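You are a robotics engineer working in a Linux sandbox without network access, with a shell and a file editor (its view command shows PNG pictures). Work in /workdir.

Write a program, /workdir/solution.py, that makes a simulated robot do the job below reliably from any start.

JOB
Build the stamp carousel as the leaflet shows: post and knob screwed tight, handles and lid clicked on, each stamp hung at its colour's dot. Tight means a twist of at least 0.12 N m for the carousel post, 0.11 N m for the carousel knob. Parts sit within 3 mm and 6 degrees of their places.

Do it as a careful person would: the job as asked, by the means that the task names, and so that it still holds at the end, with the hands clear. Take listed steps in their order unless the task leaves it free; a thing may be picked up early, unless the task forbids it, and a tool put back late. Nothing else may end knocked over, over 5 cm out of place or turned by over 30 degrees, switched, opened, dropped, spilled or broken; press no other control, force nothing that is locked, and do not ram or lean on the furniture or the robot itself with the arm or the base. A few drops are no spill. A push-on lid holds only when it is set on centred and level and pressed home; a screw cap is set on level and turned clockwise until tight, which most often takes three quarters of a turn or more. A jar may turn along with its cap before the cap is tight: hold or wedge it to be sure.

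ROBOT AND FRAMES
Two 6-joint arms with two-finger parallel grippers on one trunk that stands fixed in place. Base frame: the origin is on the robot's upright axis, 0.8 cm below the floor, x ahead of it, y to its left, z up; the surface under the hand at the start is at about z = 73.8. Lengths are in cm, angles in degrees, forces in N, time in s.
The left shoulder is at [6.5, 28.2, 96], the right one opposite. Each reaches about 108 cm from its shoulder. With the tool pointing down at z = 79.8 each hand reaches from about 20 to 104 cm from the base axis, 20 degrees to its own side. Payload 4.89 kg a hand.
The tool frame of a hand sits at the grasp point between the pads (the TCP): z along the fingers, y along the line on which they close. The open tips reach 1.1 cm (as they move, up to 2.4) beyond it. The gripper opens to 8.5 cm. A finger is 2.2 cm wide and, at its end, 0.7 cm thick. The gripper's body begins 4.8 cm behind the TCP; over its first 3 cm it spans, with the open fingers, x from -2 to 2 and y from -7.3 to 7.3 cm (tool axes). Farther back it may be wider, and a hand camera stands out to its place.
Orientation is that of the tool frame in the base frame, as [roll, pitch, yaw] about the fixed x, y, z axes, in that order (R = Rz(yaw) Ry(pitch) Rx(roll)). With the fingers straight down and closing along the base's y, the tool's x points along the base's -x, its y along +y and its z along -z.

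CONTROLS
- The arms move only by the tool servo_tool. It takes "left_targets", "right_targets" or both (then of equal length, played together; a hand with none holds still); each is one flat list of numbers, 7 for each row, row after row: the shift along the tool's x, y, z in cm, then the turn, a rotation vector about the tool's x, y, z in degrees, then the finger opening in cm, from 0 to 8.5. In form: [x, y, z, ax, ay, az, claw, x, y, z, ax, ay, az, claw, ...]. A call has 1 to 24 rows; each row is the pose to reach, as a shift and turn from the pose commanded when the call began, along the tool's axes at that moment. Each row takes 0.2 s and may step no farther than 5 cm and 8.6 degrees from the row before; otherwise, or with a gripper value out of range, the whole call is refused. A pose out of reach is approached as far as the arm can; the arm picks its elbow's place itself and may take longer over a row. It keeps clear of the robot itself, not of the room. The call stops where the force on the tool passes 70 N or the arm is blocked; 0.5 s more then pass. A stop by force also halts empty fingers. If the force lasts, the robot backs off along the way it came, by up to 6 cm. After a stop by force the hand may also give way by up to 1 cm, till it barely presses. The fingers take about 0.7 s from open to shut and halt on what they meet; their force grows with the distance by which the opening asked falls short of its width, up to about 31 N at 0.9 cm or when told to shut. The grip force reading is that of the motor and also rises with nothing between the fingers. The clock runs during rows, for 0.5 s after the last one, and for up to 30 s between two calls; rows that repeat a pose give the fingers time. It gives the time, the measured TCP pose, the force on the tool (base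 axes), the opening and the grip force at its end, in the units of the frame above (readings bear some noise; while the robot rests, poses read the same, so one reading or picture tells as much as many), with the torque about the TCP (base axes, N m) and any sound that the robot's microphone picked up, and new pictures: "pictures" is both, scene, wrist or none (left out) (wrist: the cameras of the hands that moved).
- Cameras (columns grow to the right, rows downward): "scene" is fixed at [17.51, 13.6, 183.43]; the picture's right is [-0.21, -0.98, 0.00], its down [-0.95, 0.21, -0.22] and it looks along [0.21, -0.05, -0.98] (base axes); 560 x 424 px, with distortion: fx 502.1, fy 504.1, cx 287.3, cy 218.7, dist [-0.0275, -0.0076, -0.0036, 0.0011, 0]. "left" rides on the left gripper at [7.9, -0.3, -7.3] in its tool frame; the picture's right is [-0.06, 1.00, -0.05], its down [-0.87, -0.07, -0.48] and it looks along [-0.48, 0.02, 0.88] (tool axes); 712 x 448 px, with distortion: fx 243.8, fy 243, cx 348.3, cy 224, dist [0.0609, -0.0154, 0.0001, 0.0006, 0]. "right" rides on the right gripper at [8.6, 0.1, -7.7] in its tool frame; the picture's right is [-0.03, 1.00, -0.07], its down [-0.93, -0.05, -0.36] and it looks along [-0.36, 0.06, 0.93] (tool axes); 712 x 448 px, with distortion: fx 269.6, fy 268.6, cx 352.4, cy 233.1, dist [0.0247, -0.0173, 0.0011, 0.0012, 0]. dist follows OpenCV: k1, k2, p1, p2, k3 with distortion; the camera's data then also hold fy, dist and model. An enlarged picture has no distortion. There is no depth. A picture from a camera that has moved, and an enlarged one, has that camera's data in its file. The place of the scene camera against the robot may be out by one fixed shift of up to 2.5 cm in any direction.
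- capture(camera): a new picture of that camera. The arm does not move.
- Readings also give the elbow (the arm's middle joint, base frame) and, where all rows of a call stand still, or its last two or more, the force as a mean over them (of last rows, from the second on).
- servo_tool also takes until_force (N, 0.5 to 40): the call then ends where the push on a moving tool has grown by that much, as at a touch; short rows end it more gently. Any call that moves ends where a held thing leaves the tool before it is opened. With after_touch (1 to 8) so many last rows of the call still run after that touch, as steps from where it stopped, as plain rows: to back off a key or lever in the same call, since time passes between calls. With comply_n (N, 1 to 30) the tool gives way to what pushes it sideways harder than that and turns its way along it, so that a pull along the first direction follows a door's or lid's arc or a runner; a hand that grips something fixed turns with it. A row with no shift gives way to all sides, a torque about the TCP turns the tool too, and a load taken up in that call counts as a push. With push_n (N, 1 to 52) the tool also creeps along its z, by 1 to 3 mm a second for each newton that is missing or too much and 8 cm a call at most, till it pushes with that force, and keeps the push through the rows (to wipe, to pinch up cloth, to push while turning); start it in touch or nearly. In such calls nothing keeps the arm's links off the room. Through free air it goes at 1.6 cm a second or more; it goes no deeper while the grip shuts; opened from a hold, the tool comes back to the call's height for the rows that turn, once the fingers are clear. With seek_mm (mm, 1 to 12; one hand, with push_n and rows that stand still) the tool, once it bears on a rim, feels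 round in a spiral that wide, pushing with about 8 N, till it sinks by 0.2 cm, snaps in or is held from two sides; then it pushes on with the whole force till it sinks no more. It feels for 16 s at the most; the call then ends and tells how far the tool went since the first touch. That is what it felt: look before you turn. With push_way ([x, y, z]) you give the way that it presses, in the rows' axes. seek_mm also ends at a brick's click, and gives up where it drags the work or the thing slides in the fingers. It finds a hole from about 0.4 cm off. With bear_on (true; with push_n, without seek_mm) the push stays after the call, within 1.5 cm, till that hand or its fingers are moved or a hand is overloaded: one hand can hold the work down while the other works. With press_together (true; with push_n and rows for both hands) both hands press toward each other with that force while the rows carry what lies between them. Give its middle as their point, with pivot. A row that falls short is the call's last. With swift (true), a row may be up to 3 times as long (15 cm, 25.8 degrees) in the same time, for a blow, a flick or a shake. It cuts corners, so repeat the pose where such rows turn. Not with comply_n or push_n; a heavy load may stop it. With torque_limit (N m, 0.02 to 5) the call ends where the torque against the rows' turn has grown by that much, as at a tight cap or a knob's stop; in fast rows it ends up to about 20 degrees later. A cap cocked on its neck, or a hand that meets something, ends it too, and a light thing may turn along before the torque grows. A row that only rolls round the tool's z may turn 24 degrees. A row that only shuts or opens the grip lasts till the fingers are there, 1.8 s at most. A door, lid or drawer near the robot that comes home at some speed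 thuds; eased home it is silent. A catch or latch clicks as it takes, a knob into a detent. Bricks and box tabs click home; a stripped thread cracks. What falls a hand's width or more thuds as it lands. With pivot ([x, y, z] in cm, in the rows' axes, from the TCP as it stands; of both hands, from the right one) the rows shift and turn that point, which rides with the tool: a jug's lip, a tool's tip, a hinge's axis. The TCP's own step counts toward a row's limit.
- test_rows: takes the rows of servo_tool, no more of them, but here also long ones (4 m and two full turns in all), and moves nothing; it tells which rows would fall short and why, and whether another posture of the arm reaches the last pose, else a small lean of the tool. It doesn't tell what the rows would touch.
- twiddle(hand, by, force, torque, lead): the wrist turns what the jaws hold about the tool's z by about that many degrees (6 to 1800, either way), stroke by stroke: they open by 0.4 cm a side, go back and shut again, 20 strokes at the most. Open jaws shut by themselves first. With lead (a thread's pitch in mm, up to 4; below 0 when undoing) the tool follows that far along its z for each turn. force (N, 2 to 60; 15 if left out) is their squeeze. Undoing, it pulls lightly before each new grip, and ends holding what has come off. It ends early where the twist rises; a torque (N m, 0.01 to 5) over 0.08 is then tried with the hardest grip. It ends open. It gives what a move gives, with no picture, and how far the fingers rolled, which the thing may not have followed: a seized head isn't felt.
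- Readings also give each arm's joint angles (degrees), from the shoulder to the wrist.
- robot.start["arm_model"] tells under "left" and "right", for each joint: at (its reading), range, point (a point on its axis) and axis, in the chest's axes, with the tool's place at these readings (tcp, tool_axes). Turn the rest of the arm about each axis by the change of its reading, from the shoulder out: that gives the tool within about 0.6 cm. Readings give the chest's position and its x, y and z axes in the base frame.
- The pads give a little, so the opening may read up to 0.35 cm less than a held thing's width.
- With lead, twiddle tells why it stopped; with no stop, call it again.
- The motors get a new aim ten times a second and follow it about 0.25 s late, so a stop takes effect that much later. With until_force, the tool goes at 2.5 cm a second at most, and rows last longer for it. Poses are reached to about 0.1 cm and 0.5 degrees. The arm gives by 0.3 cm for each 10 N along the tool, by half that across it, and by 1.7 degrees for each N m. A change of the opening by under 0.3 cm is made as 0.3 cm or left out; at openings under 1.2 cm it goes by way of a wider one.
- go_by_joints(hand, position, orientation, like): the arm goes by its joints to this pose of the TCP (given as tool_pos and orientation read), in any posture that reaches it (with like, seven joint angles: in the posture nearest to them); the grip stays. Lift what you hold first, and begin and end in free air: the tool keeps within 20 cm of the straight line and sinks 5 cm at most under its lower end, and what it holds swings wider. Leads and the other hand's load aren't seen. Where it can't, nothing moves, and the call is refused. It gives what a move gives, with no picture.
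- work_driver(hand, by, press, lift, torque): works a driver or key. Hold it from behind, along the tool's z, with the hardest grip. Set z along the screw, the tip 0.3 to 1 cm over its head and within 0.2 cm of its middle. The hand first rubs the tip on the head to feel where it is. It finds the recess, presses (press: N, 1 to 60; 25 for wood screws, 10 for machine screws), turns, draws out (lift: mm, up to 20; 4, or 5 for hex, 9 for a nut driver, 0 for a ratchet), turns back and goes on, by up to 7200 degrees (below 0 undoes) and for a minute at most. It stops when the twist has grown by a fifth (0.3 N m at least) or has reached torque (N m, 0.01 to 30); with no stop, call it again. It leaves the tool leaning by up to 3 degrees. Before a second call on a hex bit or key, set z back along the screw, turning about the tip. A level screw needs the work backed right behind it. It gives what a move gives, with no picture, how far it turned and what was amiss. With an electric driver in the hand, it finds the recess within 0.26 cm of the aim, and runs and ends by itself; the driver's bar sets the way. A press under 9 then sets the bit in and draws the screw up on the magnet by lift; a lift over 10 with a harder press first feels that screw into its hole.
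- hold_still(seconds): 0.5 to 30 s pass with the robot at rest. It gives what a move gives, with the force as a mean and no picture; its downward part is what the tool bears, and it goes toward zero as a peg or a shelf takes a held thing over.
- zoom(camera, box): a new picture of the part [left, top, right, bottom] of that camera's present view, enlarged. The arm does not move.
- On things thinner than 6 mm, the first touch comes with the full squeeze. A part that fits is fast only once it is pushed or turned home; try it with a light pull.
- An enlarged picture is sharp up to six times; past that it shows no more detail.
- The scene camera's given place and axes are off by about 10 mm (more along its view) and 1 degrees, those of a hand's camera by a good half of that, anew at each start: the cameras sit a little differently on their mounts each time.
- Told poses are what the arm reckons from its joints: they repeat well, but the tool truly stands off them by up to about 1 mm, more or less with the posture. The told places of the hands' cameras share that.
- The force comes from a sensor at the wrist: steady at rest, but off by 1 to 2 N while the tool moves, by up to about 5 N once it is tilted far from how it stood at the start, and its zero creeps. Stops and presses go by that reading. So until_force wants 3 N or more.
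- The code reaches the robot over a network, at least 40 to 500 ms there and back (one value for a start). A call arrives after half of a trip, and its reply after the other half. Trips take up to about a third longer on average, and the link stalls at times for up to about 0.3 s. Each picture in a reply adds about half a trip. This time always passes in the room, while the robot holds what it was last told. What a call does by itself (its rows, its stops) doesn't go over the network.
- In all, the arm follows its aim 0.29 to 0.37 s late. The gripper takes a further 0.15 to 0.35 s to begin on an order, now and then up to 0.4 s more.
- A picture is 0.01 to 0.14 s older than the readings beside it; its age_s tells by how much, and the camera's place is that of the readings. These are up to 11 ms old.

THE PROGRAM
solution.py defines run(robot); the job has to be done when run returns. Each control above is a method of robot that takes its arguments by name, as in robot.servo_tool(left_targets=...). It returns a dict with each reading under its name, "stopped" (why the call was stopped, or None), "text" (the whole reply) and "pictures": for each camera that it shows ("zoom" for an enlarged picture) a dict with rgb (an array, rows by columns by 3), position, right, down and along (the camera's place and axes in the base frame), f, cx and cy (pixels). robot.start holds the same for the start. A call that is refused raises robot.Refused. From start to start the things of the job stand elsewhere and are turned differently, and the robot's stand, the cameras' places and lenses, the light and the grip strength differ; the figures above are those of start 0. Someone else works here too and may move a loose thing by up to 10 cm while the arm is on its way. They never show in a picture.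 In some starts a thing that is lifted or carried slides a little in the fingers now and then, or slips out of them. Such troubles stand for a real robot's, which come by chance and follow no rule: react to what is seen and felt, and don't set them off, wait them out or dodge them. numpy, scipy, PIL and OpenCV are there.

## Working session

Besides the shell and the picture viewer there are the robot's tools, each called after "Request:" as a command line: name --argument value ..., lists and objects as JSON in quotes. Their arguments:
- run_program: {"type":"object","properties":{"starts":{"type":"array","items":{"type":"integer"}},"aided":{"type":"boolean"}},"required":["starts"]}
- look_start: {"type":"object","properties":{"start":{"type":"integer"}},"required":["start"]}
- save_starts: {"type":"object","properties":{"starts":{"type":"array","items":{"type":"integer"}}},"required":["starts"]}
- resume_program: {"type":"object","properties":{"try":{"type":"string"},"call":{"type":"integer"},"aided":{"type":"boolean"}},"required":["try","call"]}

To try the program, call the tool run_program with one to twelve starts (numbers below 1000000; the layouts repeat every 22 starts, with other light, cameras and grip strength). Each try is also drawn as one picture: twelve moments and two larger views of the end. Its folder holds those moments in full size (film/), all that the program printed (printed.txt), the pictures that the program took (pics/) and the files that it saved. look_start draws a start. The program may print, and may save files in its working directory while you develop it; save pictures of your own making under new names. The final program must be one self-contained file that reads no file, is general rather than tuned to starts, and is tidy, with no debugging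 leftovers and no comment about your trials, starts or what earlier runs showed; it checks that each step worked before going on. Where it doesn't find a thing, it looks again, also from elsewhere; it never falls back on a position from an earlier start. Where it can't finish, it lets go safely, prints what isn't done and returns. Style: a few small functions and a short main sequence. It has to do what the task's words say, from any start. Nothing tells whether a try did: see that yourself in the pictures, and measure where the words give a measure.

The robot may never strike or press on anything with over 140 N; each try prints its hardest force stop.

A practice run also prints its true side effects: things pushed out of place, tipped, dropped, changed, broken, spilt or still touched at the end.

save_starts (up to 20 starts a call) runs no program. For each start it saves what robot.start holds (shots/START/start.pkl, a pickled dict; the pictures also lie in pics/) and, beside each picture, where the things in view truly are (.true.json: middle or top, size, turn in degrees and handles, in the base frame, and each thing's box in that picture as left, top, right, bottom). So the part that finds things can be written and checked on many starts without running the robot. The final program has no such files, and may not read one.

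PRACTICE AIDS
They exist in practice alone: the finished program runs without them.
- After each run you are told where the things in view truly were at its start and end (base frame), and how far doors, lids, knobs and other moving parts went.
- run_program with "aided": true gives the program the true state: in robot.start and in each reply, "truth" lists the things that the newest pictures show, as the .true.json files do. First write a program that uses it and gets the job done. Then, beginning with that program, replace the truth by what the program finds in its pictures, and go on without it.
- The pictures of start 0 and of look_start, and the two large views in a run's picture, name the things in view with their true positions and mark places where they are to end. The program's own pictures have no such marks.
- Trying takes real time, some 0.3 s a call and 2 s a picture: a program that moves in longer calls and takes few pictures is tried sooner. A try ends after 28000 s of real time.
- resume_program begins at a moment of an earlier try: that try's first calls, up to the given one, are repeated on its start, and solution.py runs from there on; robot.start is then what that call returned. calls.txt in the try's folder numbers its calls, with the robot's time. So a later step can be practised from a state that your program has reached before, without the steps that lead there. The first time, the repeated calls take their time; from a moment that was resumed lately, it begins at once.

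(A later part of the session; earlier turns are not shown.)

```bash
cd /workdir && cat src/e_arms.py src/f_bench.py
```

```text
# ---------------------------------------------------------------- the arms

UPPER_ARM, FOREARM, WRIST, WRIST_ASIDE, TOOL, REACH, OPEN = 42.5, 39.2, 10.0, 13.35, 24.2, 81.0, 8.5


def fingertip(width):
    """How far the fingers reach beyond the TCP at an opening."""
    return np.sqrt(5.68 ** 2 - (width / 2 - 0.55) ** 2) - 3.25


def finger_balls(width):
    """The two fingers and their links as balls (x, y, z, radius) in the tool frame."""
    side, tip = width / 2, fingertip(width)
    balls = [(x, side + y, tip - 0.3, 0.3) for x in (-0.85, -0.28, 0.28, 0.85) for y in (0.3, 0.6)]
    balls += [(x, side + y, tip - back, 0.35) for x in (-0.8, 0, 0.8) for y in (0.35, 1.0)
              for back in np.arange(0.8, 4, 0.5)]
    for x in (-1, 1):
        balls += [*np.linspace((0.5 * x, side + 2.1, tip - 5, 1), (0.5 * x, 5.5 + 0.1 * width, tip - 9, 1), 4),
                  *np.linspace((1.1 * x, side + 1.0, tip - 4.8, 0.9), (1.1 * x, 1.3, -7.7, 0.9), 4)]
    return np.vstack([balls, np.multiply(balls, [1, -1, 1, 1])])


class Hand:
    """An arm with its gripper and its camera."""

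    def __init__(self, robot, side):
        self.robot, self.side, self.sign = robot, side, 1 if side == "left" else -1
        self.claw, self.load, self.trail, self.heard = OPEN, None, [], ""
        self.read(robot.start)
        self.shoulder = np.add(robot.start["chest position"], robot.start["arm_model"][side]["point"][0])
        self.parking = shift(40, 55 * self.sign, 112) @ DOWN
        self.lens = robot.start["pictures"][side]
        self.mount = self.told_mount = inv(self.pose) @ camera_pose(self.lens)
        self.mat_hue = None
        # The camera sees best halfway between the fingers and the upper edge of its picture.
        self.gaze = np.tan((0.64 - np.arcsin(self.mount[0, 2]) - np.arctan(self.lens["cy"] / self.lens["f"])) / 2)

    def read(self, reply):
        self.pose = shift(*reply[self.side + "_tool_pos"])
        self.pose[:3, :3] = Rotation.from_euler("xyz", reply[self.side + "_orientation"], degrees=True).as_matrix()
        self.width, self.torque = reply[self.side + "_grip_width"], reply[self.side + "_moment"][2]
        self.heard += str(reply.get("heard", ""))
        return reply.get("stopped")

    def call(self, control, **arguments):
        """Uses one of the robot's controls, and tells why it stopped if it did."""
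        try:
            return self.read(getattr(self.robot, control)(**arguments))
        except self.robot.Refused as refusal:
            raise Trouble(f"{control} was refused: {refusal}") from None

    def servo(self, poses, **options):
        steps = inv(self.pose) @ poses
        rows = np.column_stack([steps[:, :3, 3], turn_of(steps), [self.claw] * len(steps)])
        stopped = self.call("servo_tool", **{self.side + "_targets": rows.round(4).ravel().tolist()}, **options)
        if self.load and self.width < self.load.width - 0.6:
            raise Trouble(f"the {self.load.part.name} slipped from the fingers")
        return stopped

    def grip(self, claw):
        self.claw = min(claw, OPEN)
        self.servo([self.pose] * 3)

    def glide(self, poses):
        """Moves through free air along poses that lie close together."""
        poses = [*poses, poses[-1], poses[-1]]
        for k in range(0, len(poses), 24):
            if stopped := self.servo(poses[k:k + 24]):
                raise Trouble(stopped)
            if norm((self.pose - poses[k:k + 24][-1])[:3, 3]) > 2:
                raise Trouble(f"the {self.side} arm fell short")

    def feel(self, goal, force=4.0):
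        """Moves slowly and straight to a pose, and tells whether it touched something on the way."""
        self.trail.append(self.pose)
        return bool(self.servo([*between(self.pose, goal, 0.15, 22), goal], until_force=force))

    def approach(self, goal):
        """Moves slowly and exactly to a pose where nothing should be in the way."""
        for _ in range(3):
            if self.feel(goal, 5.0):
                raise Trouble(f"the {self.side} hand met something")
            debug("approach", (inv(goal) @ self.pose)[:3, 3], turn_of(inv(goal) @ self.pose))  #DEBUG
            if norm((self.pose - goal)[:2] @ [0, 0, 3, 1]) < 0.04:
                break
        if norm((self.pose - goal)[:3, 3]) > 0.3:
            raise Trouble(f"the {self.side} arm fell short")

    def push(self, force, **options):
        """Presses straight down."""
        return self.servo([self.pose] * 6, push_n=force, push_way=(-self.pose[2, :3]).round(3).tolist(), **options)

    def back_out(self):
        """Goes back to free air by the way it came."""
        while self.trail:
            pose = self.trail.pop()
            if norm((pose - self.pose)[:3, 3]) > 0.3:
                self.glide(between(self.pose, pose, 0.8))

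    def posture(self, poses):
        """For each pose: the arm's pan, the wrist's distance out, the TCP's height, the tool's pitch, lean and roll."""
        poses = np.reshape(poses, (-1, 4, 4))
        wrist = poses[:, :3, 3] - TOOL * poses[:, :3, 2] - self.shoulder
        radius = np.maximum(norm(wrist[:, :2], axis=1), WRIST_ASIDE)
        pan = heading(wrist) + self.sign * np.degrees(np.arcsin(WRIST_ASIDE / radius))
        attitude = Rotation.from_rotvec(np.outer(-pan, UP), True) * Rotation.from_matrix((poses @ DOWN)[:, :3, :3])
        angles = attitude.as_euler("YXZ", degrees=True)
        out = np.sqrt(radius ** 2 - WRIST_ASIDE ** 2) - WRIST * np.cos(np.radians(angles[:, 0]))
        return np.column_stack([pan, out, poses[:, 2, 3], angles])

    def wrist_rise(self, height, pitch, lean):
        """How far the end of the forearm is above the shoulder."""
        pitch, lean = np.radians([pitch, lean])
        return height + TOOL * np.cos(pitch) * np.cos(lean) + WRIST * np.sin(pitch) - self.shoulder[2]

    def pose_at(self, posture):
        pan, out, height, pitch, lean, roll = posture
        out = np.clip(out, 14, np.sqrt(REACH ** 2 - self.wrist_rise(height, pitch, lean) ** 2))
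        pose = (shift(*self.shoulder) @ turn(z=pan) @ shift(out, -self.sign * WRIST_ASIDE) @ turn(y=pitch)
                @ shift(WRIST) @ turn(x=lean) @ turn(z=roll) @ DOWN @ shift(z=TOOL))
        return shift(z=height - pose[2, 3]) @ pose

    def strain(self, poses):
        """How awkward each pose is for the arm; infinite where it is out of reach."""
        pan, out, height, pitch, lean, roll = self.posture(poses).T
        reach = np.hypot(out, self.wrist_rise(height, pitch, lean))
        across = np.abs(pan - 9 * self.sign)
        possible = (out > 18) & np.all(np.abs([reach, across, pitch, lean, roll]).T < [REACH, 60, 68, 58, 165], 1)
        awkward = (pitch / 45) ** 2 + (lean / 40) ** 2 + (roll / 200) ** 2
        awkward += ((reach - 50) / 32) ** 8 + (across / 60) ** 8
        return np.where(possible, awkward, np.inf)

    def gripper_balls(self, width):
        body = [(0, y, -6.8, 2) for y in (-2, 0, 2)] + [(0, 0, z, 4.2) for z in (-11, -14, -17)]
        return np.vstack([finger_balls(width), body, (0, 0, -TOOL, 6), (*apply(self.mount, -1.2 * UP), 3.1)])

    def balls(self, poses, tool_balls):
        """The room that the tool, the wrist and the forearm take up at each pose, as balls in the base frame."""
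        balls = []
        for pose, (pan, out, height, pitch, lean, _) in zip(poses, self.posture(poses)):
            rise = self.wrist_rise(height, pitch, lean)
            reach = np.clip(np.hypot(out, rise), 10, REACH)
            slope = np.arctan2(rise, out) - np.arccos((reach ** 2 + FOREARM ** 2 - UPPER_ARM ** 2) / 2 / reach / FOREARM)
            arm = [(out, -self.sign * aside, rise) for aside in (WRIST_ASIDE, WRIST_ASIDE / 2)]
            arm += [(out - back * np.cos(slope), 0, rise - back * np.sin(slope)) for back in range(0, 36, 6)]
            centres = np.vstack([apply(pose, tool_balls[:, :3]), apply(shift(*self.shoulder) @ turn(z=pan), arm)])
            balls.append(np.column_stack([centres, [*tool_balls[:, 3], *[6] * len(arm)]]))
        return np.array(balls)

    def route(self, goal, height, bow=0.0):
        """Poses on a way to the goal that keeps above a height and bows in toward the shoulder."""
        way = np.linspace(*self.posture([self.pose, goal]), 121)
        way[:, 1] -= bow * np.sin(np.linspace(0, np.pi, len(way)))
        way[:, 2] = np.maximum(way[:, 2], height)
        poses = np.array([self.pose_at(posture) for posture in way])
        rows = np.cumsum([0, *stride(poses[:-1], poses[1:], 2.4)])
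        poses = poses[np.searchsorted(rows, np.linspace(0, rows[-1], int(rows[-1]) + 2))]
        return [*between(self.pose, poses[0], 2.4), *poses, poses[-1], *between(poses[-1], goal, 2.4)]

    def viewpoint(self, point, eye, yaw=0.0, aside=0.0):
        """The tool pose from which the camera, at the eye, sees a point past the fingers."""
        upright = turn(z=yaw) @ DOWN
        return shift(*eye) @ swing(apply(upright, [-self.gaze, aside, 1]), point - eye) @ upright @ shift(*-self.mount[:3, 3])

    def photo(self, point, size):
        """An enlarged picture of so many centimetres about a point."""
        x, y, z = apply(inv(self.pose @ self.mount), point)
        scale, full = self.lens["f"] / max(z, 1), np.array(self.lens["rgb"].shape[1::-1]) / 2
        half = full * np.clip(size * scale / 2 / full[1], 1 / 6, 1)
        middle = np.clip([self.lens["cx"] + scale * x, self.lens["cy"] + scale * y], half, 2 * full - half)
        reply = self.robot.zoom(camera=self.side, box=np.round([*middle - half, *middle + half]).astype(int).tolist())
        picture = Picture(reply["pictures"]["zoom"], self, max(z, 5))
        self.pose = picture.tool
        return picture


def stride(start, end, step):
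    """How many rows it takes from one pose to another, at so many centimetres a row."""
    move = inv(start) @ end
    return np.maximum(norm(move[..., :3, 3], axis=-1) / step, norm(turn_of(move), axis=-1) / 5.5)


def between(start, end, step, most=1000):
    """Poses on the straight way from one pose to another."""
    move, count = inv(start) @ end, min(int(stride(start, end, step)) + 1, most)
    return [start @ shift(*move[:3, 3] * k / count) @ turn(*turn_of(move) * k / count) for k in range(1, count + 1)]


# ---------------------------------------------------------------- the bench

def lettering(picture, grid):
    """Gold lettering as it lies on a grid of points."""
    gold = blur(picture.sample(picture.rgb, grid) @ np.float32([1, 0.5, -1]), 1)
    return cv2.morphologyEx(gold, cv2.MORPH_TOPHAT, np.ones((13, 13)))


def logo_pixel(picture, logo, template):
    """Where a picture shows the middle of the logo."""
    match = cv2.matchTemplate(lettering(picture, lattice(logo, 3.8, 6, 0.04)), template, cv2.TM_CCOEFF_NORMED)
    i, j = np.add(np.unravel_index(match[1:-1, 1:-1].argmax(), match[1:-1, 1:-1].shape), 1)
    peak = [k + (a - c) / (2 * (a - 2 * b + c)) for k, (a, b, c) in ((i, match[i - 1:i + 2, j]), (j, match[i, j - 1:j + 2]))]
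    return picture.project(apply(logo, [*np.multiply(peak, 0.04) - 3, 0]))


def solve_mount(hand, logo, pictures, places):
    """Corrects the camera's place on the hand, and the logo's, so that all views meet; gives the typical miss."""
    start = logo[:3, 3].copy()

    def misses(x):
        hand.mount, logo[:3, 3] = hand.told_mount @ shift(*x[:3]) @ turn(*x[3:6]), start + x[6:]
        seen = [(p.project(logo[:3, 3]) - place) / p.density / 0.02 for p, place in zip(pictures, places)]
        return np.concatenate([*seen, x[:6] / 0.4, x[6:] / 1.5])

    solution = least_squares(misses, least_squares(misses, np.zeros(9)).x, loss="soft_l1").x
    return 0.02 * np.median(np.abs(misses(solution)[:-9]))


class Bench:
    """The two hands and all that is known of the things before them."""

    def __init__(self, robot):
        self.hands = self.left, self.right = Hand(robot, "left"), Hand(robot, "right")
        self.base, self.mat, self.parts, self.busy = Part("base", BASE), Part("mat", MAT), [], self.left
        self.random, self.tried = np.random.default_rng(0), []

    def __getitem__(self, name):
        return next(part for part in self.parts if part.name == name)

    def scenery(self, *without):
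        return Scenery([part for part in self.parts if part.local is not None and part not in without], self.mat)

    def clicked(self):
        return any("snap" in hand.heard for hand in self.hands)

    def hand_for(self, point):
        return min(self.hands, key=lambda hand: abs(norm((point - hand.shoulder)[:2]) - 52) - 10 * (hand is self.busy))

    def travel(self, hand, goal):
        """Takes a hand and its load to a pose by the lowest clear way, once the other hand has made room."""
        if hand is not self.busy:
            self.travel(self.busy, self.busy.parking)
            self.busy = hand
        scenery, balls = self.scenery(hand.load and hand.load.part), hand.gripper_balls(max(hand.width, hand.claw))
        if hand.load:
            skin = apply(inv(hand.pose), hand.load.part.skin)
            balls = np.vstack([balls, np.insert(skin[::1 + len(skin) // 200], 3, 0, 1)])
        low = min(hand.pose[2, 3], goal[2, 3])
        for rise, bow in sorted(itertools.product((0, 2, 4, 7, 10, 13, 16, 20, 25, 32, 40), (0, 10, 20)),
                                key=lambda way: way[0] + way[1] / 3):
            poses = np.array(hand.route(goal, low + rise, bow))
            from_ends = np.minimum(stride(poses, hand.pose, 2), stride(poses, goal, 2))
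            if np.all(scenery.clearance(hand.balls(poses, balls)) > np.interp(from_ends, [0.6, 1, 3], [-3, 0.1, 1.4])):
                return hand.glide(poses)
        raise NoWay(f"no clear way for the {hand.side} hand")

    def views(self, hand, point, distances, yaws, slants=(25, 40)):
        """Poses from which a hand sees a point, and the directions from which they do."""
        out = heading(point - hand.shoulder)
        ways = [apply(turn(z=angle + self.random.uniform(0, 30)) @ turn(y=slant), UP)
                for angle in range(0, 360, 30) for slant in slants]
        views = [(hand.viewpoint(point, point + distance * way, out + yaw, aside), way)
                 for way, distance, yaw, aside in itertools.product(ways, distances, yaws, (-0.5, 0.5))]
        return map(np.array, zip(*views))

    def best_view(self, hand, poses, costs):
        """Goes to the cheapest of the poses that is clear, and tells which it was."""
        scenery, balls, costs = self.scenery(), hand.gripper_balls(hand.claw), costs + hand.strain(poses)
        for k in np.argsort(costs)[:np.isfinite(costs).sum()]:
            if poses[k][2, 3] > self.mat.pose[2, 3] + 4 and scenery.clearance(hand.balls(poses[k:k + 1], balls)) > 1.45:
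                with suppress(NoWay):
                    self.travel(hand, poses[k])
                    return k
        raise Trouble(f"the {hand.side} hand finds no place to look from")

    def look(self, part, size, hand=None, point=None):
        """Two pictures of a part from different sides."""
        point = part.centre if point is None else point
        hand, scenery, skin = hand or self.hand_for(point), self.scenery(part), self.random.choice(part.skin, 25)
        poses, ways = self.views(hand, point, np.add(max(22, 1.2 * size), (0, 10)), (-50, 0, 50))
        hidden = {way: scenery.hides(skin, point + 25 * np.array(way)).mean() for way in set(map(tuple, ways))}
        costs = 4 * np.array([hidden[tuple(way)] for way in ways]) + norm(poses[:, :3, 3] - point, axis=1) / 12
        pictures = []
        for _ in range(2):
            k = self.best_view(hand, poses, costs + stride(hand.pose, poses, 2) / 40)
            pictures.append(hand.photo(point, size))
            costs += np.interp(np.degrees(np.arccos(0.999 * ways @ ways[k])), [15, 30, 48], [20, 3, 0])
        return pictures

    def calibrate(self, hand, logo):
        """Finds where a camera truly sits on its hand, from many views of the logo on the base."""
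        point = logo[:3, 3]
        poses, ways = self.views(hand, point, [30], [0])
        self.best_view(hand, poses, 3 * ways[:, 0])
        pictures, grid = [hand.photo(point, 12)], lattice(logo, 3, 5, 0.04)
        point[:] = grid.reshape(-1, 3)[cv2.blur(lettering(pictures[0], grid), (130, 20)).argmax()]
        places = [pictures[0].project(point)]
        for yaw, count in ((-70, 5), (0, 2), (70, 6)):
            poses, _ = self.views(hand, point, (22, 25, 28, 44), [yaw])
            for _ in range(count):
                self.best_view(hand, poses, self.random.uniform(0, 15, len(poses)))
                pictures.append(hand.photo(point, 10))
                eye, ray = pictures[0].eye, pictures[0].rays(places[0])
                middle = eye + ray * (point[2] - eye[2]) / ray[2]
                template = lettering(pictures[0], lattice(shift(*middle - point) @ logo, 0.8, 3, 0.04))
                places[1:] = [logo_pixel(picture, logo, template) for picture in pictures[1:]]
                miss = solve_mount(hand, logo, pictures, places)
        debug("calibrated", hand.side, miss, point, (inv(hand.told_mount) @ hand.mount)[:3, 3])  #DEBUG
        if miss > 0.06:
            raise Trouble(f"the views of the {hand.side} camera do not agree")

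    def shoot(self, hand, eye, point, size):
        """A picture of a point from an eye; both are given from the base, toward the hand's own side."""
        eye, point = apply(self.base.pose, np.multiply([eye, point], [1, hand.sign, 1]))
        self.travel(hand, hand.pose_at(hand.posture(hand.viewpoint(point, eye))[0]))
        return hand.photo(point, size)

    def spot_base(self):
        """Finds the base roughly from high above; all about it counts as taken until it has been seen."""
        for hand in self.hands:
            hand.glide(hand.route(hand.parking, 112))
        hand, middle = self.busy, np.array([66, 10, TABLE + BASE_HEIGHT])
        eye = middle + [-25, 8 * hand.sign, 53] + self.random.uniform(-4, 4, 3)
        hand.glide(hand.route(hand.viewpoint(middle, eye), 112))
        self.base.pose = find_base(hand.photo(middle, 65), middle)
        self.mat.pose = self.base.pose @ shift(z=11.5)
        self.parts = [self.base, Part("unseen", Kind([Box(0, 70, 10, 27)]), pose=self.base.pose @ shift(21))]

    def get_ready(self):
        """Calibrates the cameras and finds the base, the leaflet, the mat and the parts."""
        self.spot_base()
        base, logo, of_base, of_leaflet = self.base, self.base.place(LOGO), [], []
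        for hand in self.hands:
            self.calibrate(hand, logo)
            of_base += self.look(base, 28, hand)
            around = apply(base.pose, lattice(shift(-12, 0, -BASE_HEIGHT), 3, 14, 0.5))
            hand.mat_hue = np.median(np.vstack([p.sample(p.hues, around)[p.shows(around)] for p in of_base[-2:]]), 0)
            of_leaflet.append(self.shoot(hand, (-10, 10, 42), (26, 0, 10), 46))
        guesses = [base.at(logo @ turn(z=yaw) @ inv(LOGO)) for yaw in range(-9, 10, 3)]
        score, best = max(((fit(guess, of_base, None, (1, 1, 0, 0, 0, 10, 0.03), 0.7), guess) for guess in guesses), key=first)
        debug("base", score, best.size, best.pose[:3, 3], turn_of(best.pose))  #DEBUG
        if score < 0.35:
            raise Trouble("the base does not look as it should")
        base.pose, base.size, self.mat.size = best.pose, best.size, best.size
        self.mat.pose = base.place(shift(-5.67, 0, -BASE_HEIGHT))
        self.parts = [base, find_leaflet(of_leaflet, base), *[Part(name, kind, base.size) for name, kind in KIT]]
        self.survey()

    def survey(self):
        """Looks over the whole bench and finds all loose parts anew."""
        pictures = [self.shoot(hand, self.random.uniform(-3, 3, 3) + (x, y, 43), (ahead, 26, -1), 38)
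                    for hand in sorted(self.hands, key=lambda hand: hand is not self.busy)
                    for x, y, ahead in ((-24, 12, -12), (-4, 12, 10), (-4, 36, 10), (-24, 36, -12))]
        loose = [part for part in self.parts if part.kind.grips and not part.host]
        for part in loose:
            part.pose = None
        fit(self.mat, pictures, self.scenery(), FLAT, 1.5)
        if fit(self.base.at(self.base.pose), pictures, self.scenery(self.base), FLAT) < 0.35:
            for found in search(self.base, pictures, Scenery([self["leaflet"]], self.mat)):
                self.base.pose = found.pose
        for kind in dict.fromkeys(part.kind for part in loose):
            alike = [part for part in loose if part.kind is kind]
            for part, found in zip(alike, search(alike[0], pictures, self.scenery(), len(alike))):
                part.pose = found.pose
                debug("survey", part.name, found.score, part.centre, tilt_of(part.pose))  #DEBUG

    def find(self, part, pictures):
        """Finds a part in pictures of the place where it should be, and tells whether it is there."""
        others = [other for other in self.parts if other.kind is part.kind and other is not part
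                  and other.local is not None and all(picture.shows(other.centre) for picture in pictures)]
        scenery, guesses = self.scenery(part, *others), [part]
        if part.kind.grips:
            guesses += sorted(search(part, pictures, scenery, 1 + len(others)), key=lambda found: part.off(found.pose)[0])
        score, best = max((refit(guess, pictures, scenery) for guess in guesses[:2]), key=first)
        debug("find", part.name, score, best.centre, tilt_of(best.pose), "moved", part.off(best.pose), truth(best))  #DEBUG
        if score < part.kind.convincing:
            return False
        level = best.at(about(best.centre, swing(best.pose[:3, 2], UP)) @ best.pose)
        if fit(level, pictures, scenery, UPRIGHT, 0.15) > score * np.interp(tilt_of(best.pose), [2, 4, 9, 15], [0, 0.85, 1, 9]):
            best = level
        elif not part.kind.period:
            best.pose = best.pose @ turn(z=heading(best.pose[2]))
        part.pose = best.pose
        for found in guesses[1:]:
            if others and not overlap(found, part):
                others.sort(key=lambda other: other.off(found.pose)[0])
                others.pop(0).pose = found.pose
        for other in others:
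            other.pose = None if overlap(other, part) else other.pose
        return True

    def locate(self, part, hand=None, point=None):
        """Finds a part exactly: where it was, else round about there, else anywhere on the bench."""
        close = min(2 * part.kind.radius + 4, 19)
        if part.local is not None:
            if self.find(part, self.look(part, close, hand, point)):
                return
            if self.find(part.fix_on(None), self.look(part, 32)) and self.find(part, self.look(part, close)):
                return
        self.survey()
        if part.local is None or not self.find(part, self.look(part, close)):
            raise Lost(f"the {part.name} is not to be found")
```

```bash
cd /workdir && cat src/g_work.py; cat tmp/debug_tail.py
```

```text
# ---------------------------------------------------------------- moving a part

Move = namedtuple("Move", "part hand width gap grasp goal")
Load = namedtuple("Load", "part width origin")


def grasps_of(part):
    """The ways to take hold of a part as it lies: the grips, and the tool's poses on the part."""
    found = []
    for grip in part.kind.grips:
        leans = np.array([turn(y=angle) @ shift(z=1 - fingertip(grip.width * part.size)) for angle in range(0, 360, 15)])
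        grasps = (shift(z=grip.height * part.size) @ np.array(grip.axes)[:, None] @ leans).reshape(-1, 4, 4)
        _, closing, pointing = (part.pose @ grasps)[:, 2, :3].T
        found += [(grip, grasp) for grasp in grasps[(np.abs(closing) < 0.6) & (pointing < -0.4)]]
    return [grip for grip, _ in found], np.array([grasp for _, grasp in found])


def shallower(grasp, part, grip, scenery):
    """A grasp drawn back until the fingertips clear the sill, the floor and whatever the part stands on."""
    width = grip.width * part.size
    tips = np.array([(x, way * (opening / 2 + y), fingertip(opening)) for x, way, y, opening in
                     itertools.product((-1.1, 1.1), (-1, 1), (0, 0.8), (width, min(width + 1, OPEN)))])

    def drawn_back(grasp, up, depth):
        way = up @ grasp[:3, :3] * [1, 0, 1]
        return grasp @ shift(*way * max(depth + 0.18, 0) / max(way @ way, 0.1))

    grasp = drawn_back(grasp, UP, grip.sill * part.size - apply(grasp, tips)[:, 2].min())
    tips = apply(part.pose @ grasp, tips)
    return drawn_back(grasp, part.pose[2, :3], (np.maximum(scenery.floor(tips), part.skin[:, 2].min()) - tips[:, 2]).max())


def hold_cost(hand, part, grip, grasp, gap, scenery, way=()):
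    """How poor a hold is for being shallow or cramped; infinite if it cannot be had."""
    width = grip.width * part.size
    x, _, z = apply(inv(grasp), grip.height * part.size * UP)
    bite, balls = min(1.1 - abs(x), fingertip(width) - z), hand.gripper_balls(min(width + gap, OPEN))
    if bite < 0 or np.any(part.kind.tree.query(apply(grasp, balls[:, :3]) / part.size)[0] < balls[:, 3] + 0.05):
        return np.inf
    tool = part.pose @ grasp
    poses = [tool @ shift(z=-back) for back in (0, 2, 4.5)] + [shift(*offset) @ tool for offset in way]
    room = scenery.clearance(hand.balls(poses, balls)).min()
    return 2 * max(0.6 - bite, 0) + 6 * max(0.5 - room, 0) if room > 0.08 else np.inf


def plan(bench, part, goals, way=(), slant=60):
    """The best way for one hand to take a part to one of the goals, or None."""
    scenery, (grips, grasps) = bench.scenery(part), grasps_of(part)
    if not grips or not goals:
        return None
    starts, ends = part.pose @ grasps, np.array([goal.pose for goal in goals]) @ grasps[:, None]
    costs = np.array([hand.strain(starts)[:, None] + hand.strain(ends).reshape(ends.shape[:2])
                      + 0.4 * (hand is not bench.busy) for hand in bench.hands])
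    slants = tilt_of(ends @ DOWN)
    costs += np.where(slants < slant + 1, (slants / slant) ** 2, np.inf)
    costs += norm((ends - starts[:, None])[..., :3, 0], axis=-1) / 10
    costs += np.array([[part.kind.grips.index(grip) + bench.random.uniform(0, 0.1)] for grip in grips])
    for hand, pose in bench.tried:
        costs[bench.hands.index(hand), stride(starts, pose, 1) < 5] += 0.3 * len(bench.tried)

    @cache
    def picking(h, g, gap):
        grasp = shallower(grasps[g], part, grips[g], scenery)
        return grasp, hold_cost(bench.hands[h], part, grips[g], grasp, gap, scenery)

    for gap in (1.1, 0.55):
        least, best, trials = np.inf, None, 0
        for h, g, k in zip(*np.unravel_index(np.argsort(costs, None), costs.shape)):
            if costs[h, g, k] >= least or trials > (40 if best else 1200):
                break
            grasp, cost = picking(h, g, gap)
            if costs[h, g, k] + cost < least:
                grasp, trials = shallower(grasp, goals[k], grips[g], scenery), trials + 1
                cost += costs[h, g, k] + hold_cost(bench.hands[h], goals[k], grips[g], grasp, gap, scenery, way)
                if cost < least:
                    least, best = cost, Move(part, bench.hands[h], grips[g].width * part.size, gap, grasp, goals[k])
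        if best:
            debug("plan", part.name, best.hand.side, least, trials, best.width, gap, best.hand.posture([part.pose @ best.grasp, best.goal.pose @ best.grasp]).round().tolist())  #DEBUG
            return best
    return None


def free_places(bench, part, attitude):
    """Goals for a part in an attitude, at the roomiest spots of the mat that both hands reach with ease."""
    scenery, spots = bench.scenery(part), lattice(bench.mat.pose, 14, 38, 2).reshape(-1, 3)
    room = np.minimum(scenery.distance(spots, 12), scenery.inside_mat(spots) + 3) - part.kind.radius
    room = np.minimum(room, norm(spots - bench.base.place(STUD)[:3, 3], axis=1) - 11)
    merit = np.minimum(room, 6) - 100 * (room < 3.5) - norm(spots[:, :2] - [55, 0], axis=1) / 6
    goals = []
    while len(goals) < 48 and merit.max() > -50:
        spot = spots[merit.argmax()]
        goals += [part.at(resting(part, spot, turn(z=yaw) @ attitude)) for yaw in range(0, 360, 30)]
        merit[norm(spots - spot, axis=1) < 7] = -100
    return goals


def staging(bench, part):
    """A move that puts a part down in the open, as nearly upright as can be done in one go."""
    tilt = tilt_of(part.pose)
    for rest in sorted(part.kind.rests, key=tilt_of):
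        if tilt_of(rest) < tilt + 30:
            attitudes = part.alike(rest) if tilt_of(rest) > 1 else [rest]
            goals = [goal for attitude in attitudes[::1 if part.kind.period else 3] for goal in free_places(bench, part, attitude)]
            if move := plan(bench, part, goals):
                return move
    return None


def confirm(bench, hand, part):
    """Makes sure, if it can be seen from where the hand is, that a part is still in its place; gives its exact pose."""
    seen, scenery = part.at(part.pose), bench.scenery(part)
    picture = hand.photo(part.centre, 2 * part.kind.radius + 3)
    if len(picture.edges_of(part, scenery)) < 0.4 * len(part.kind.edges(apply(inv(part.frame), picture.eye))):
        debug("confirm", part.name, "hidden")  #DEBUG
        return part.pose
    score = fit(seen, [picture], scenery, FLAT)
    debug("confirm", part.name, score, (seen.centre - part.centre) @ hand.pose[:3, :3], seen.off(part.pose)[2])  #DEBUG
    aside, _, angle = seen.off(part.pose)
    if score < 0.6 * part.kind.convincing or aside > 0.3 or angle > 8:
        raise Trouble(f"the {part.name} has moved")
    return seen.pose


def in_hand(bench, hand):
    """Where the camera sees the held part, in the tool frame."""
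    part = hand.load.part
    seen, picture = part.at(part.pose), hand.photo(part.centre, 2 * part.kind.radius + 2)
    score = fit(seen, [picture], bench.scenery(part), SLIDING, axes=hand.pose)
    debug("in hand", part.name, score, (seen.centre - part.centre) @ hand.pose[:3, :3], turn_of(inv(hand.pose) @ seen.pose @ inv(part.local))[1], truth(part))  #DEBUG
    if score < 0.1:
        raise Trouble(f"the {part.name} does not lie in the fingers as it should")
    return inv(hand.pose) @ seen.pose


def note_slide(bench, hand, before):
    """Looks whether the held part has slid in the fingers, and if so corrects its place in them."""
    part, slide = hand.load.part, in_hand(bench, hand) @ inv(before)
    skin = part.at(before).skin
    shown = norm(np.cross(apply(slide, skin) - skin, unit(skin - hand.mount[:3, 3])), axis=1).max()
    debug("slide", shown, (slide @ part.local - part.local)[:3] @ [*part.kind.centre, 1], turn_of(slide))  #DEBUG
    if shown > 0.11:
        part.local = slide @ part.local


def pick(bench, move):
    """Takes hold of a part; gives its pose in the fingers as the camera sees it."""
    hand, part = move.hand, move.part
    hand.claw = min(move.width + move.gap, OPEN)
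    bench.tried.append((hand, part.pose @ move.grasp))
    bench.travel(hand, part.pose @ move.grasp @ shift(z=-4.5 - 3 * (part.kind is POST)))
    part.pose = confirm(bench, hand, part)
    hand.approach(part.pose @ move.grasp)
    part.pose = confirm(bench, hand, part)
    hand.grip(0)
    debug("grip", hand.width, move.width)  #DEBUG
    if abs(hand.width - move.width) > 0.35:
        raise Trouble(f"the fingers did not close on the {part.name} as they should")
    hand.load = Load(part.fix_on(hand), hand.width, hand.pose)
    part.local = shift(*(part.local - inv(move.grasp))[:3] @ [*part.kind.centre, 1] * [1, 0, 1]) @ inv(move.grasp)
    return in_hand(bench, hand)


def carry(bench, move, way):
    """Picks a part up and brings it along the way, offsets from its goal, to where it is to be lowered."""
    hand, part = move.hand, move.part
    at_first = pick(bench, move)
    if part.off(move.goal.pose)[0] < 1.5 and move.goal.host:
        way = way[-1:]
    else:
        hand.trail = [shift(z=1) @ hand.trail[0], shift(z=1) @ hand.pose]
        hand.back_out()
        bench.travel(hand, shift(*way[0] + 1.5 * UP) @ move.goal.pose @ inv(part.local))
    note_slide(bench, hand, at_first)
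    if host := move.goal.host:
        pose = confirm(bench, hand, host)
        host.pose = pose if host.kind in BLOCKS.values() else host.pose
    for offset in way:
        hand.approach(shift(*offset) @ move.goal.pose @ inv(part.local))


def let_go(hand, gap=1.1):
    if hand.load:
        hand.load.part.fix_on(None)
    hand.load = None
    hand.grip(hand.width + gap)
    hand.trail = [hand.pose @ shift(z=-7.5)]
    hand.back_out()


def set_aside(bench, move):
    carry(bench, move, [0.6 * UP])
    move.hand.feel(shift(z=-1) @ move.hand.pose, 3.0)
    let_go(move.hand)


def recover(bench):
    """After trouble: takes the hand out of where it is, and puts back what it still holds."""
    hand = bench.busy
    hand.call("hold_still", seconds=1)
    load = hand.load
    if load and hand.width < 0.5:
        hand.load, centre = None, load.part.fix_on(None).centre
        load.part.pose = resting(load.part, np.append(centre[:2], bench.mat.pose[2, 3]), load.part.pose)
    elif load:
        hand.load = load._replace(width=hand.width)
        hand.back_out()
        bench.travel(hand, shift(z=4) @ load.origin)
        hand.feel(shift(z=-0.3) @ load.origin)
        let_go(hand)
    elif hand.claw == 0:
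        hand.grip(hand.width + 1.1)
    hand.back_out()


# ---------------------------------------------------------------- the job

Seat = namedtuple("Seat", "host pose way proud slant", defaults=[0.0, 30])
Seat.__doc__ = """A part's nominal pose on its host, the way in as offsets in the host's frame, how far the part
stands proud until it is screwed or pressed home, and how far the tool may slant while setting it on."""


def is_seated(part, seat, proud=0.0):
    aside, up, angle = part.off(seat.host.place(seat.pose))
    debug("seated?", part.name, aside, up, angle)  #DEBUG
    return aside < 0.22 and -0.25 < up < proud + 0.25 and angle < 4.5


def way_in(seat):
    return np.array(seat.way) @ seat.host.frame[:3, :3].T


def plan_seating(bench, part, seat):
    pose = seat.host.place(seat.pose)
    goals = [part.at(alike).fix_on(seat.host) for alike in part.alike(pose)]
    if part.off(pose)[0] < 1.5:
        goals = [min(goals, key=lambda goal: norm(goal.pose - part.pose))]
    return plan(bench, part, goals, way_in(seat), seat.slant)


def insert(bench, move, seat, force):
    """Carries a part to its seat, feels it in, presses it with a force if one is given, and lets go."""
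    hand, part = move.hand, move.part
    carry(bench, move, way_in(seat))
    for width in (2, 4, None):
        if not hand.feel(shift(z=-part.off(move.goal.pose)[1] - 0.7) @ hand.pose):
            raise Trouble(f"the {part.name} misses its place")
        debug("touch", part.name, (part.centre - move.goal.centre) @ hand.pose[:3, :3], part.off(move.goal.pose))  #DEBUG
        if part.off(move.goal.pose)[1] < seat.proud + 0.22:
            break
        if not width:
            raise Trouble(f"the {part.name} does not go into its place")
        hand.push(6, seek_mm=width)
    if force and not bench.clicked():
        hand.push(force)
    let_go(hand, move.gap)


def set_on(bench, part, seat, force=0):
    """Brings a part to its seat, putting it down on the way for a new hold if need be; False if it was there."""
    for _ in range(5):
        bench.locate(part)
        if is_seated(part, seat, seat.proud):
            return False
        if move := plan_seating(bench, part, seat):
            if move.hand is not bench.busy:
                bench.locate(part, move.hand)
                move = plan_seating(bench, part, seat) or move
            bench.locate(seat.host, move.hand, (seat.host.centre + seat.host.place(shift(*seat.pose[:2, 3]))[:3, 3]) / 2)
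            insert(bench, move, seat, force)
            return True
        if not (move := staging(bench, part)):
            break
        set_aside(bench, move)
    raise Trouble(f"there is no way to take hold of the {part.name}")


def inspect(bench, part, host):
    """Finds a part and its host in the same pictures; from then on it counts as belonging to the host."""
    pictures, seen = bench.look(part, min(2 * part.kind.radius + 7, 19)), host.at(host.pose)
    if not bench.find(part.fix_on(None), pictures):
        raise Trouble(f"the {part.name} is not in its place")
    if fit(seen, pictures, bench.scenery(host), FLAT) > host.kind.convincing:
        host.pose = seen.pose
    part.fix_on(host)


def check(bench, part, seat):
    inspect(bench, part, seat.host)
    if not is_seated(part, seat):
        raise Trouble(f"the {part.fix_on(None).name} does not sit as it should")


def from_above(bench, point, claw, rise):
    """Brings the better placed hand, pointing straight down, so far above a point; gives it and its pose there."""
    scenery = bench.scenery()

    def cost(hand, pose):
        balls = hand.gripper_balls(claw)
        room = scenery.clearance(hand.balls([pose], balls[balls[:, 3] >= 1]))
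        return hand.strain(pose)[0] + 2 * (hand is not bench.busy) - 3 * room[0]

    poses = [shift(*point) @ yaw @ DOWN for yaw in ALL_ROUND]
    hand, pose = min(itertools.product(bench.hands, poses), key=lambda option: cost(*option))
    hand.claw = claw
    bench.travel(hand, shift(z=rise) @ pose)
    return hand, pose


def reach_round(bench, part):
    """Puts the open fingers round a part from above; gives the hand."""
    grip = part.kind.grips[0]
    width = grip.width * part.size
    middle = part.pose[:3, 3] + (max(grip.height - 1.1, grip.sill + 0.3) * part.size + fingertip(width)) * UP
    hand, pose = from_above(bench, middle, width + 1.1, 7.5)
    hand.approach(pose)
    return hand


def twist(hand, angle, torque):
    """Grips what is between the fingers, turns it slowly clockwise and lets go; gives the torque that was met."""
    hand.grip(0)
    at_rest, steps = hand.torque, np.linspace(0, angle, 24)
    stopped = hand.servo([hand.pose @ turn(z=step) for step in steps], torque_limit=torque)
    met = torque if stopped else abs(hand.torque - at_rest)
    debug("twist", angle, at_rest, hand.torque, hand.width)  #DEBUG
    let_go(hand)
    return met


def screw_tight(bench, part, lead, tight):
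    """Turns a part down on its thread, and makes sure that it stands a good deal more than the torque for tight."""
    hand = reach_round(bench, part)
    for _ in range(3):
        if hand.call("twiddle", hand=hand.side, by=1100, force=20, torque=1.3 * tight, lead=lead):
            break
    if twist(hand, 23, 1.55 * tight) < 1.15 * tight:
        raise Trouble(f"the {part.name} did not come tight")


def press_home(bench, part):
    """Presses on the top of a part with the shut fingers, harder and harder until it clicks."""
    hand, pose = from_above(bench, np.append(part.centre[:2], part.skin[:, 2].max() + fingertip(0)), 0, 2)
    confirm(bench, hand, part)
    hand.feel(shift(z=-0.5) @ pose)
    for force in (14, 22, 32, 42, 52):
        if not bench.clicked():
            hand.push(force)
    hand.back_out()


def put_on(bench, name, host, *seating):
    part, seat = bench[name], Seat(bench[host], *seating)
    if set_on(bench, part, seat):
        check(bench, part, seat)
    part.fix_on(seat.host)


def screw_on(bench, name, host, *seating, lead, tight):
    part, seat = bench[name], Seat(bench[host], *seating)
    set_on(bench, part, seat)
    screw_tight(bench, part, lead, tight)
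    check(bench, part, seat)


def click_on(bench, part, seat):
    if not bench.clicked():
        set_on(bench, part, seat, force=13)
    if not bench.clicked():
        press_home(bench, part)


def make_room(bench):
    """Moves away the loose parts that would be hard to get at once the disc hangs over them."""
    def too_near(part):
        return part.local is not None and norm((part.centre - bench.base.place(STUD)[:3, 3])[:2]) < 11

    for part in [part for part in bench.parts if part.kind.grips and part.kind not in (POST, BEARING, DISC)]:
        if too_near(part):
            bench.locate(part)
            if too_near(part) and (move := staging(bench, part)):
                set_aside(bench, move)


def square_disc(bench):
    """Turns the disc until its red dot points to the pad's frame, as in the leaflet."""
    disc = bench["disc"]
    for _ in range(4):
        inspect(bench, disc, bench.base)
        angle = turn_of(inv(bench.base.place(ON_BEARING)) @ disc.pose)[2]
        debug("disc yaw", angle)  #DEBUG
        if abs(angle) < 3:
            return
        twist(reach_round(bench, disc), angle, 0.07)


def stand_level(bench, block):
    """Sees that a block stands level and firm, with room about it for its handle to be pressed on."""
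    for _ in range(4):
        bench.locate(block)
        scenery = bench.scenery(block, *[handle for handle in [bench["handle"]] if stands_on(handle, block)])
        edge, room = scenery.inside_mat(block.centre), scenery.distance(block.centre + np.outer([2, 5, 8], UP), 4).min()
        if tilt_of(block.pose) < 3 and (edge > 1.5 or edge < -2.4) and room > 2.5:
            return
        if not (move := staging(bench, block)):
            break
        set_aside(bench, move)
    raise Trouble(f"the {block.name} block cannot be stood level")


def stands_on(handle, block):
    return handle.local is not None and norm(handle.off(block.place(ON_BLOCK))[:2]) < 1


def next_handle(bench, seat):
    """Puts first among the handles one that can be taken, if possible straight to the seat."""
    handles = [part for part in bench.parts if part.kind is HANDLE and part.local is not None]
    handles.sort(key=lambda handle: handle.off(seat.host.pose)[0] + tilt_of(handle.pose) / 6)
    tests = (lambda handle: is_seated(handle, seat, seat.proud) or plan_seating(bench, handle, seat),
             lambda handle: staging(bench, handle))
    chosen = next((handle for test in tests for handle in handles if test(handle)), bench["handle"])
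    chosen.pose, bench["handle"].pose = bench["handle"].pose, chosen.pose


def make_stamp(bench, block):
    handle, seat = bench["handle"], Seat(block, ON_BLOCK, [1.3 * UP], 0.17, 50)
    if not bench.clicked():
        stand_level(bench, block)
        next_handle(bench, seat)
    click_on(bench, handle, seat)
    if not bench.clicked():
        check(bench, handle, seat)
    bench.parts.remove(handle)
    block.kind = STAMPS[block.name]


def hang_stamp(bench, colour):
    stamp = bench[colour]
    if stamp.kind is BLOCKS[colour]:
        make_stamp(bench, stamp)
    try:
        put_on(bench, colour, "disc", DOTS[colour] @ IN_SLOT, apply(DOTS[colour], [(4.5, 0, 0.6), (0, 0, 0.6)]))
    except Lost:
        if stamp.local is None:
            stamp.kind, bench.left.heard, bench.right.heard = BLOCKS[colour], "", ""
            bench.parts.append(Part("handle", HANDLE, stamp.size))
        raise


def close_lid(bench):
    lid, seat = bench["lid"], Seat(bench["pad"], shift(z=1.1), [1.3 * UP], 0.2)
    click_on(bench, lid, seat)
    check(bench, lid, seat)


def persist(bench, step, tries=8):
    """Does a step, trying again after trouble; tells whether it got done."""
    bench.tried, bench.left.heard, bench.right.heard = [], "", ""
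    for _ in range(tries):
        try:
            step(bench)
            return True
        except Trouble as trouble:
            print("Trouble:", trouble)
            debug("TROUBLE", trouble)  #DEBUG
        for _ in range(3):
            with suppress(Trouble):
                recover(bench)
                break
    return False


ORDER = "green", "red", "blue", "orange", "purple", "yellow"
STEPS = {
    "finding the parts": Bench.get_ready,
    "making room": make_room,
    "post": lambda bench: screw_on(bench, "post", "base", STUD, [2 * UP], 0.5, 45, lead=1.2, tight=0.12),
    "bearing": lambda bench: put_on(bench, "bearing", "base", STUD @ shift(z=6.35), [5.3 * UP]),
    "disc": lambda bench: put_on(bench, "disc", "base", ON_BEARING, [4.4 * UP]),
    "collar": lambda bench: put_on(bench, "collar", "disc", shift(z=1.83), [2.6 * UP]),
    "knob": lambda bench: screw_on(bench, "knob", "disc", shift(z=2.85), [1.7 * UP], 0.55, lead=1.0, tight=0.11),
    "turning the disc": square_disc,
    **{f"{colour} stamp": partial(hang_stamp, colour=colour) for colour in ORDER},
    "ink pad": lambda bench: put_on(bench, "pad", "base", FRAME, [UP]),
    "lid": close_lid,
    "last look at the disc": square_disc,
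    **{f"last look at the {colour} stamp": partial(hang_stamp, colour=colour) for colour in ORDER},
}


def run(robot):
    bench, undone = Bench(robot), list(STEPS)
    while undone and persist(bench, STEPS[undone[0]]):
        debug("DONE", undone[0])  #DEBUG
        undone.pop(0)
    persist(bench, lambda bench: bench.travel(bench.busy, bench.busy.parking))
    print("Not done: " + ", ".join(undone) if undone else "The carousel is built.")

import time as _time, traceback as _tb
_S = dict(call=0, t=0, truth={}, t0=_time.time(), pics=0)
def _fmt(a):
    if isinstance(a, (float, np.floating)): return '%.2f' % a
    if isinstance(a, (np.ndarray, tuple)): return '[' + ' '.join(_fmt(x) for x in a) + ']'
    return str(a).replace('.0,', ',')
def debug(*a):
    with open('log.txt', 'a') as f: f.write('%d %ds ' % (_S['call'], _S['t']) + ' '.join(_fmt(x) for x in a) + '\n')
def truth(part):
    T = [t for t in _S['truth'] if part.name in t['name'].split()]
    if not T: return ''
    c = apply(part.frame, [0, 0, 1.17]) if part.name in DOTS else part.centre
    t = min(T, key=lambda t: norm(c - t['centre']))
    return 'ERR' + _fmt(c - t['centre']) + ' t%d' % t['tilt']
import pickle as _pk
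_init = Bench.__init__
def _i(self, robot): _init(self, robot); _S['bench'] = self
Bench.__init__ = _i
_states = {}
def _dump():
    b = _S['bench']; f32 = lambda a: None if a is None else np.float32(a)
    _states[_S['call']] = dict(mat=(b.mat.size, b.mat.local), busy=b.busy.side, truth=[(t['name'], t['centre'], t.get('tilt'), t.get('turn', t.get('yaw'))) for t in _S['truth']],
        hands=[(h.mount, h.told_mount, h.mat_hue, h.pose, h.width, h.claw) for h in b.hands],
        parts=[(p.name, p.kind in STAMPS.values(), p.size, None if p.local is None else f32(p.pose), getattr(p.host, 'name', None), (p.kind.solids[0].half, p.kind.solids[0].at) if p.name == 'unseen' else None) for p in b.parts])
_run = run
def run(robot):
    def wrap(name):
        f = getattr(robot, name)
        def g(**k):
            _S['call'] += 1; r = f(**k); _S['t'] = r.get('time', _S['t']); _S['pics'] += name == 'zoom'
            if r.get('truth'): _S['truth'] = r['truth']
            if r.get('heard') or (r.get('stopped') and 'as was asked' not in r['stopped']): debug('!!', r.get('heard'), str(r.get('stopped'))[:110], k.get('push_n', ''), [v for q, v in r.items() if 'went since' in q or 'rolled' in q])
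            if name == 'zoom': _dump()
            return r
        setattr(robot, name, g)
    for n in ('servo_tool', 'zoom', 'twiddle', 'hold_still'): wrap(n)
    _S['truth'] = robot.start.get('truth', [])
    try: _run(robot)
    except Exception: debug(_tb.format_exc()); raise
    finally:
        _dump(); _states['start'] = {k: v for k, v in robot.start.items() if k != 'truth'}; _pk.dump(_states, open('states.pkl', 'wb'))
        debug('END real %d s cpu %d s pics %d' % (_time.time() - _S['t0'], _time.process_time(), _S['pics']))
```

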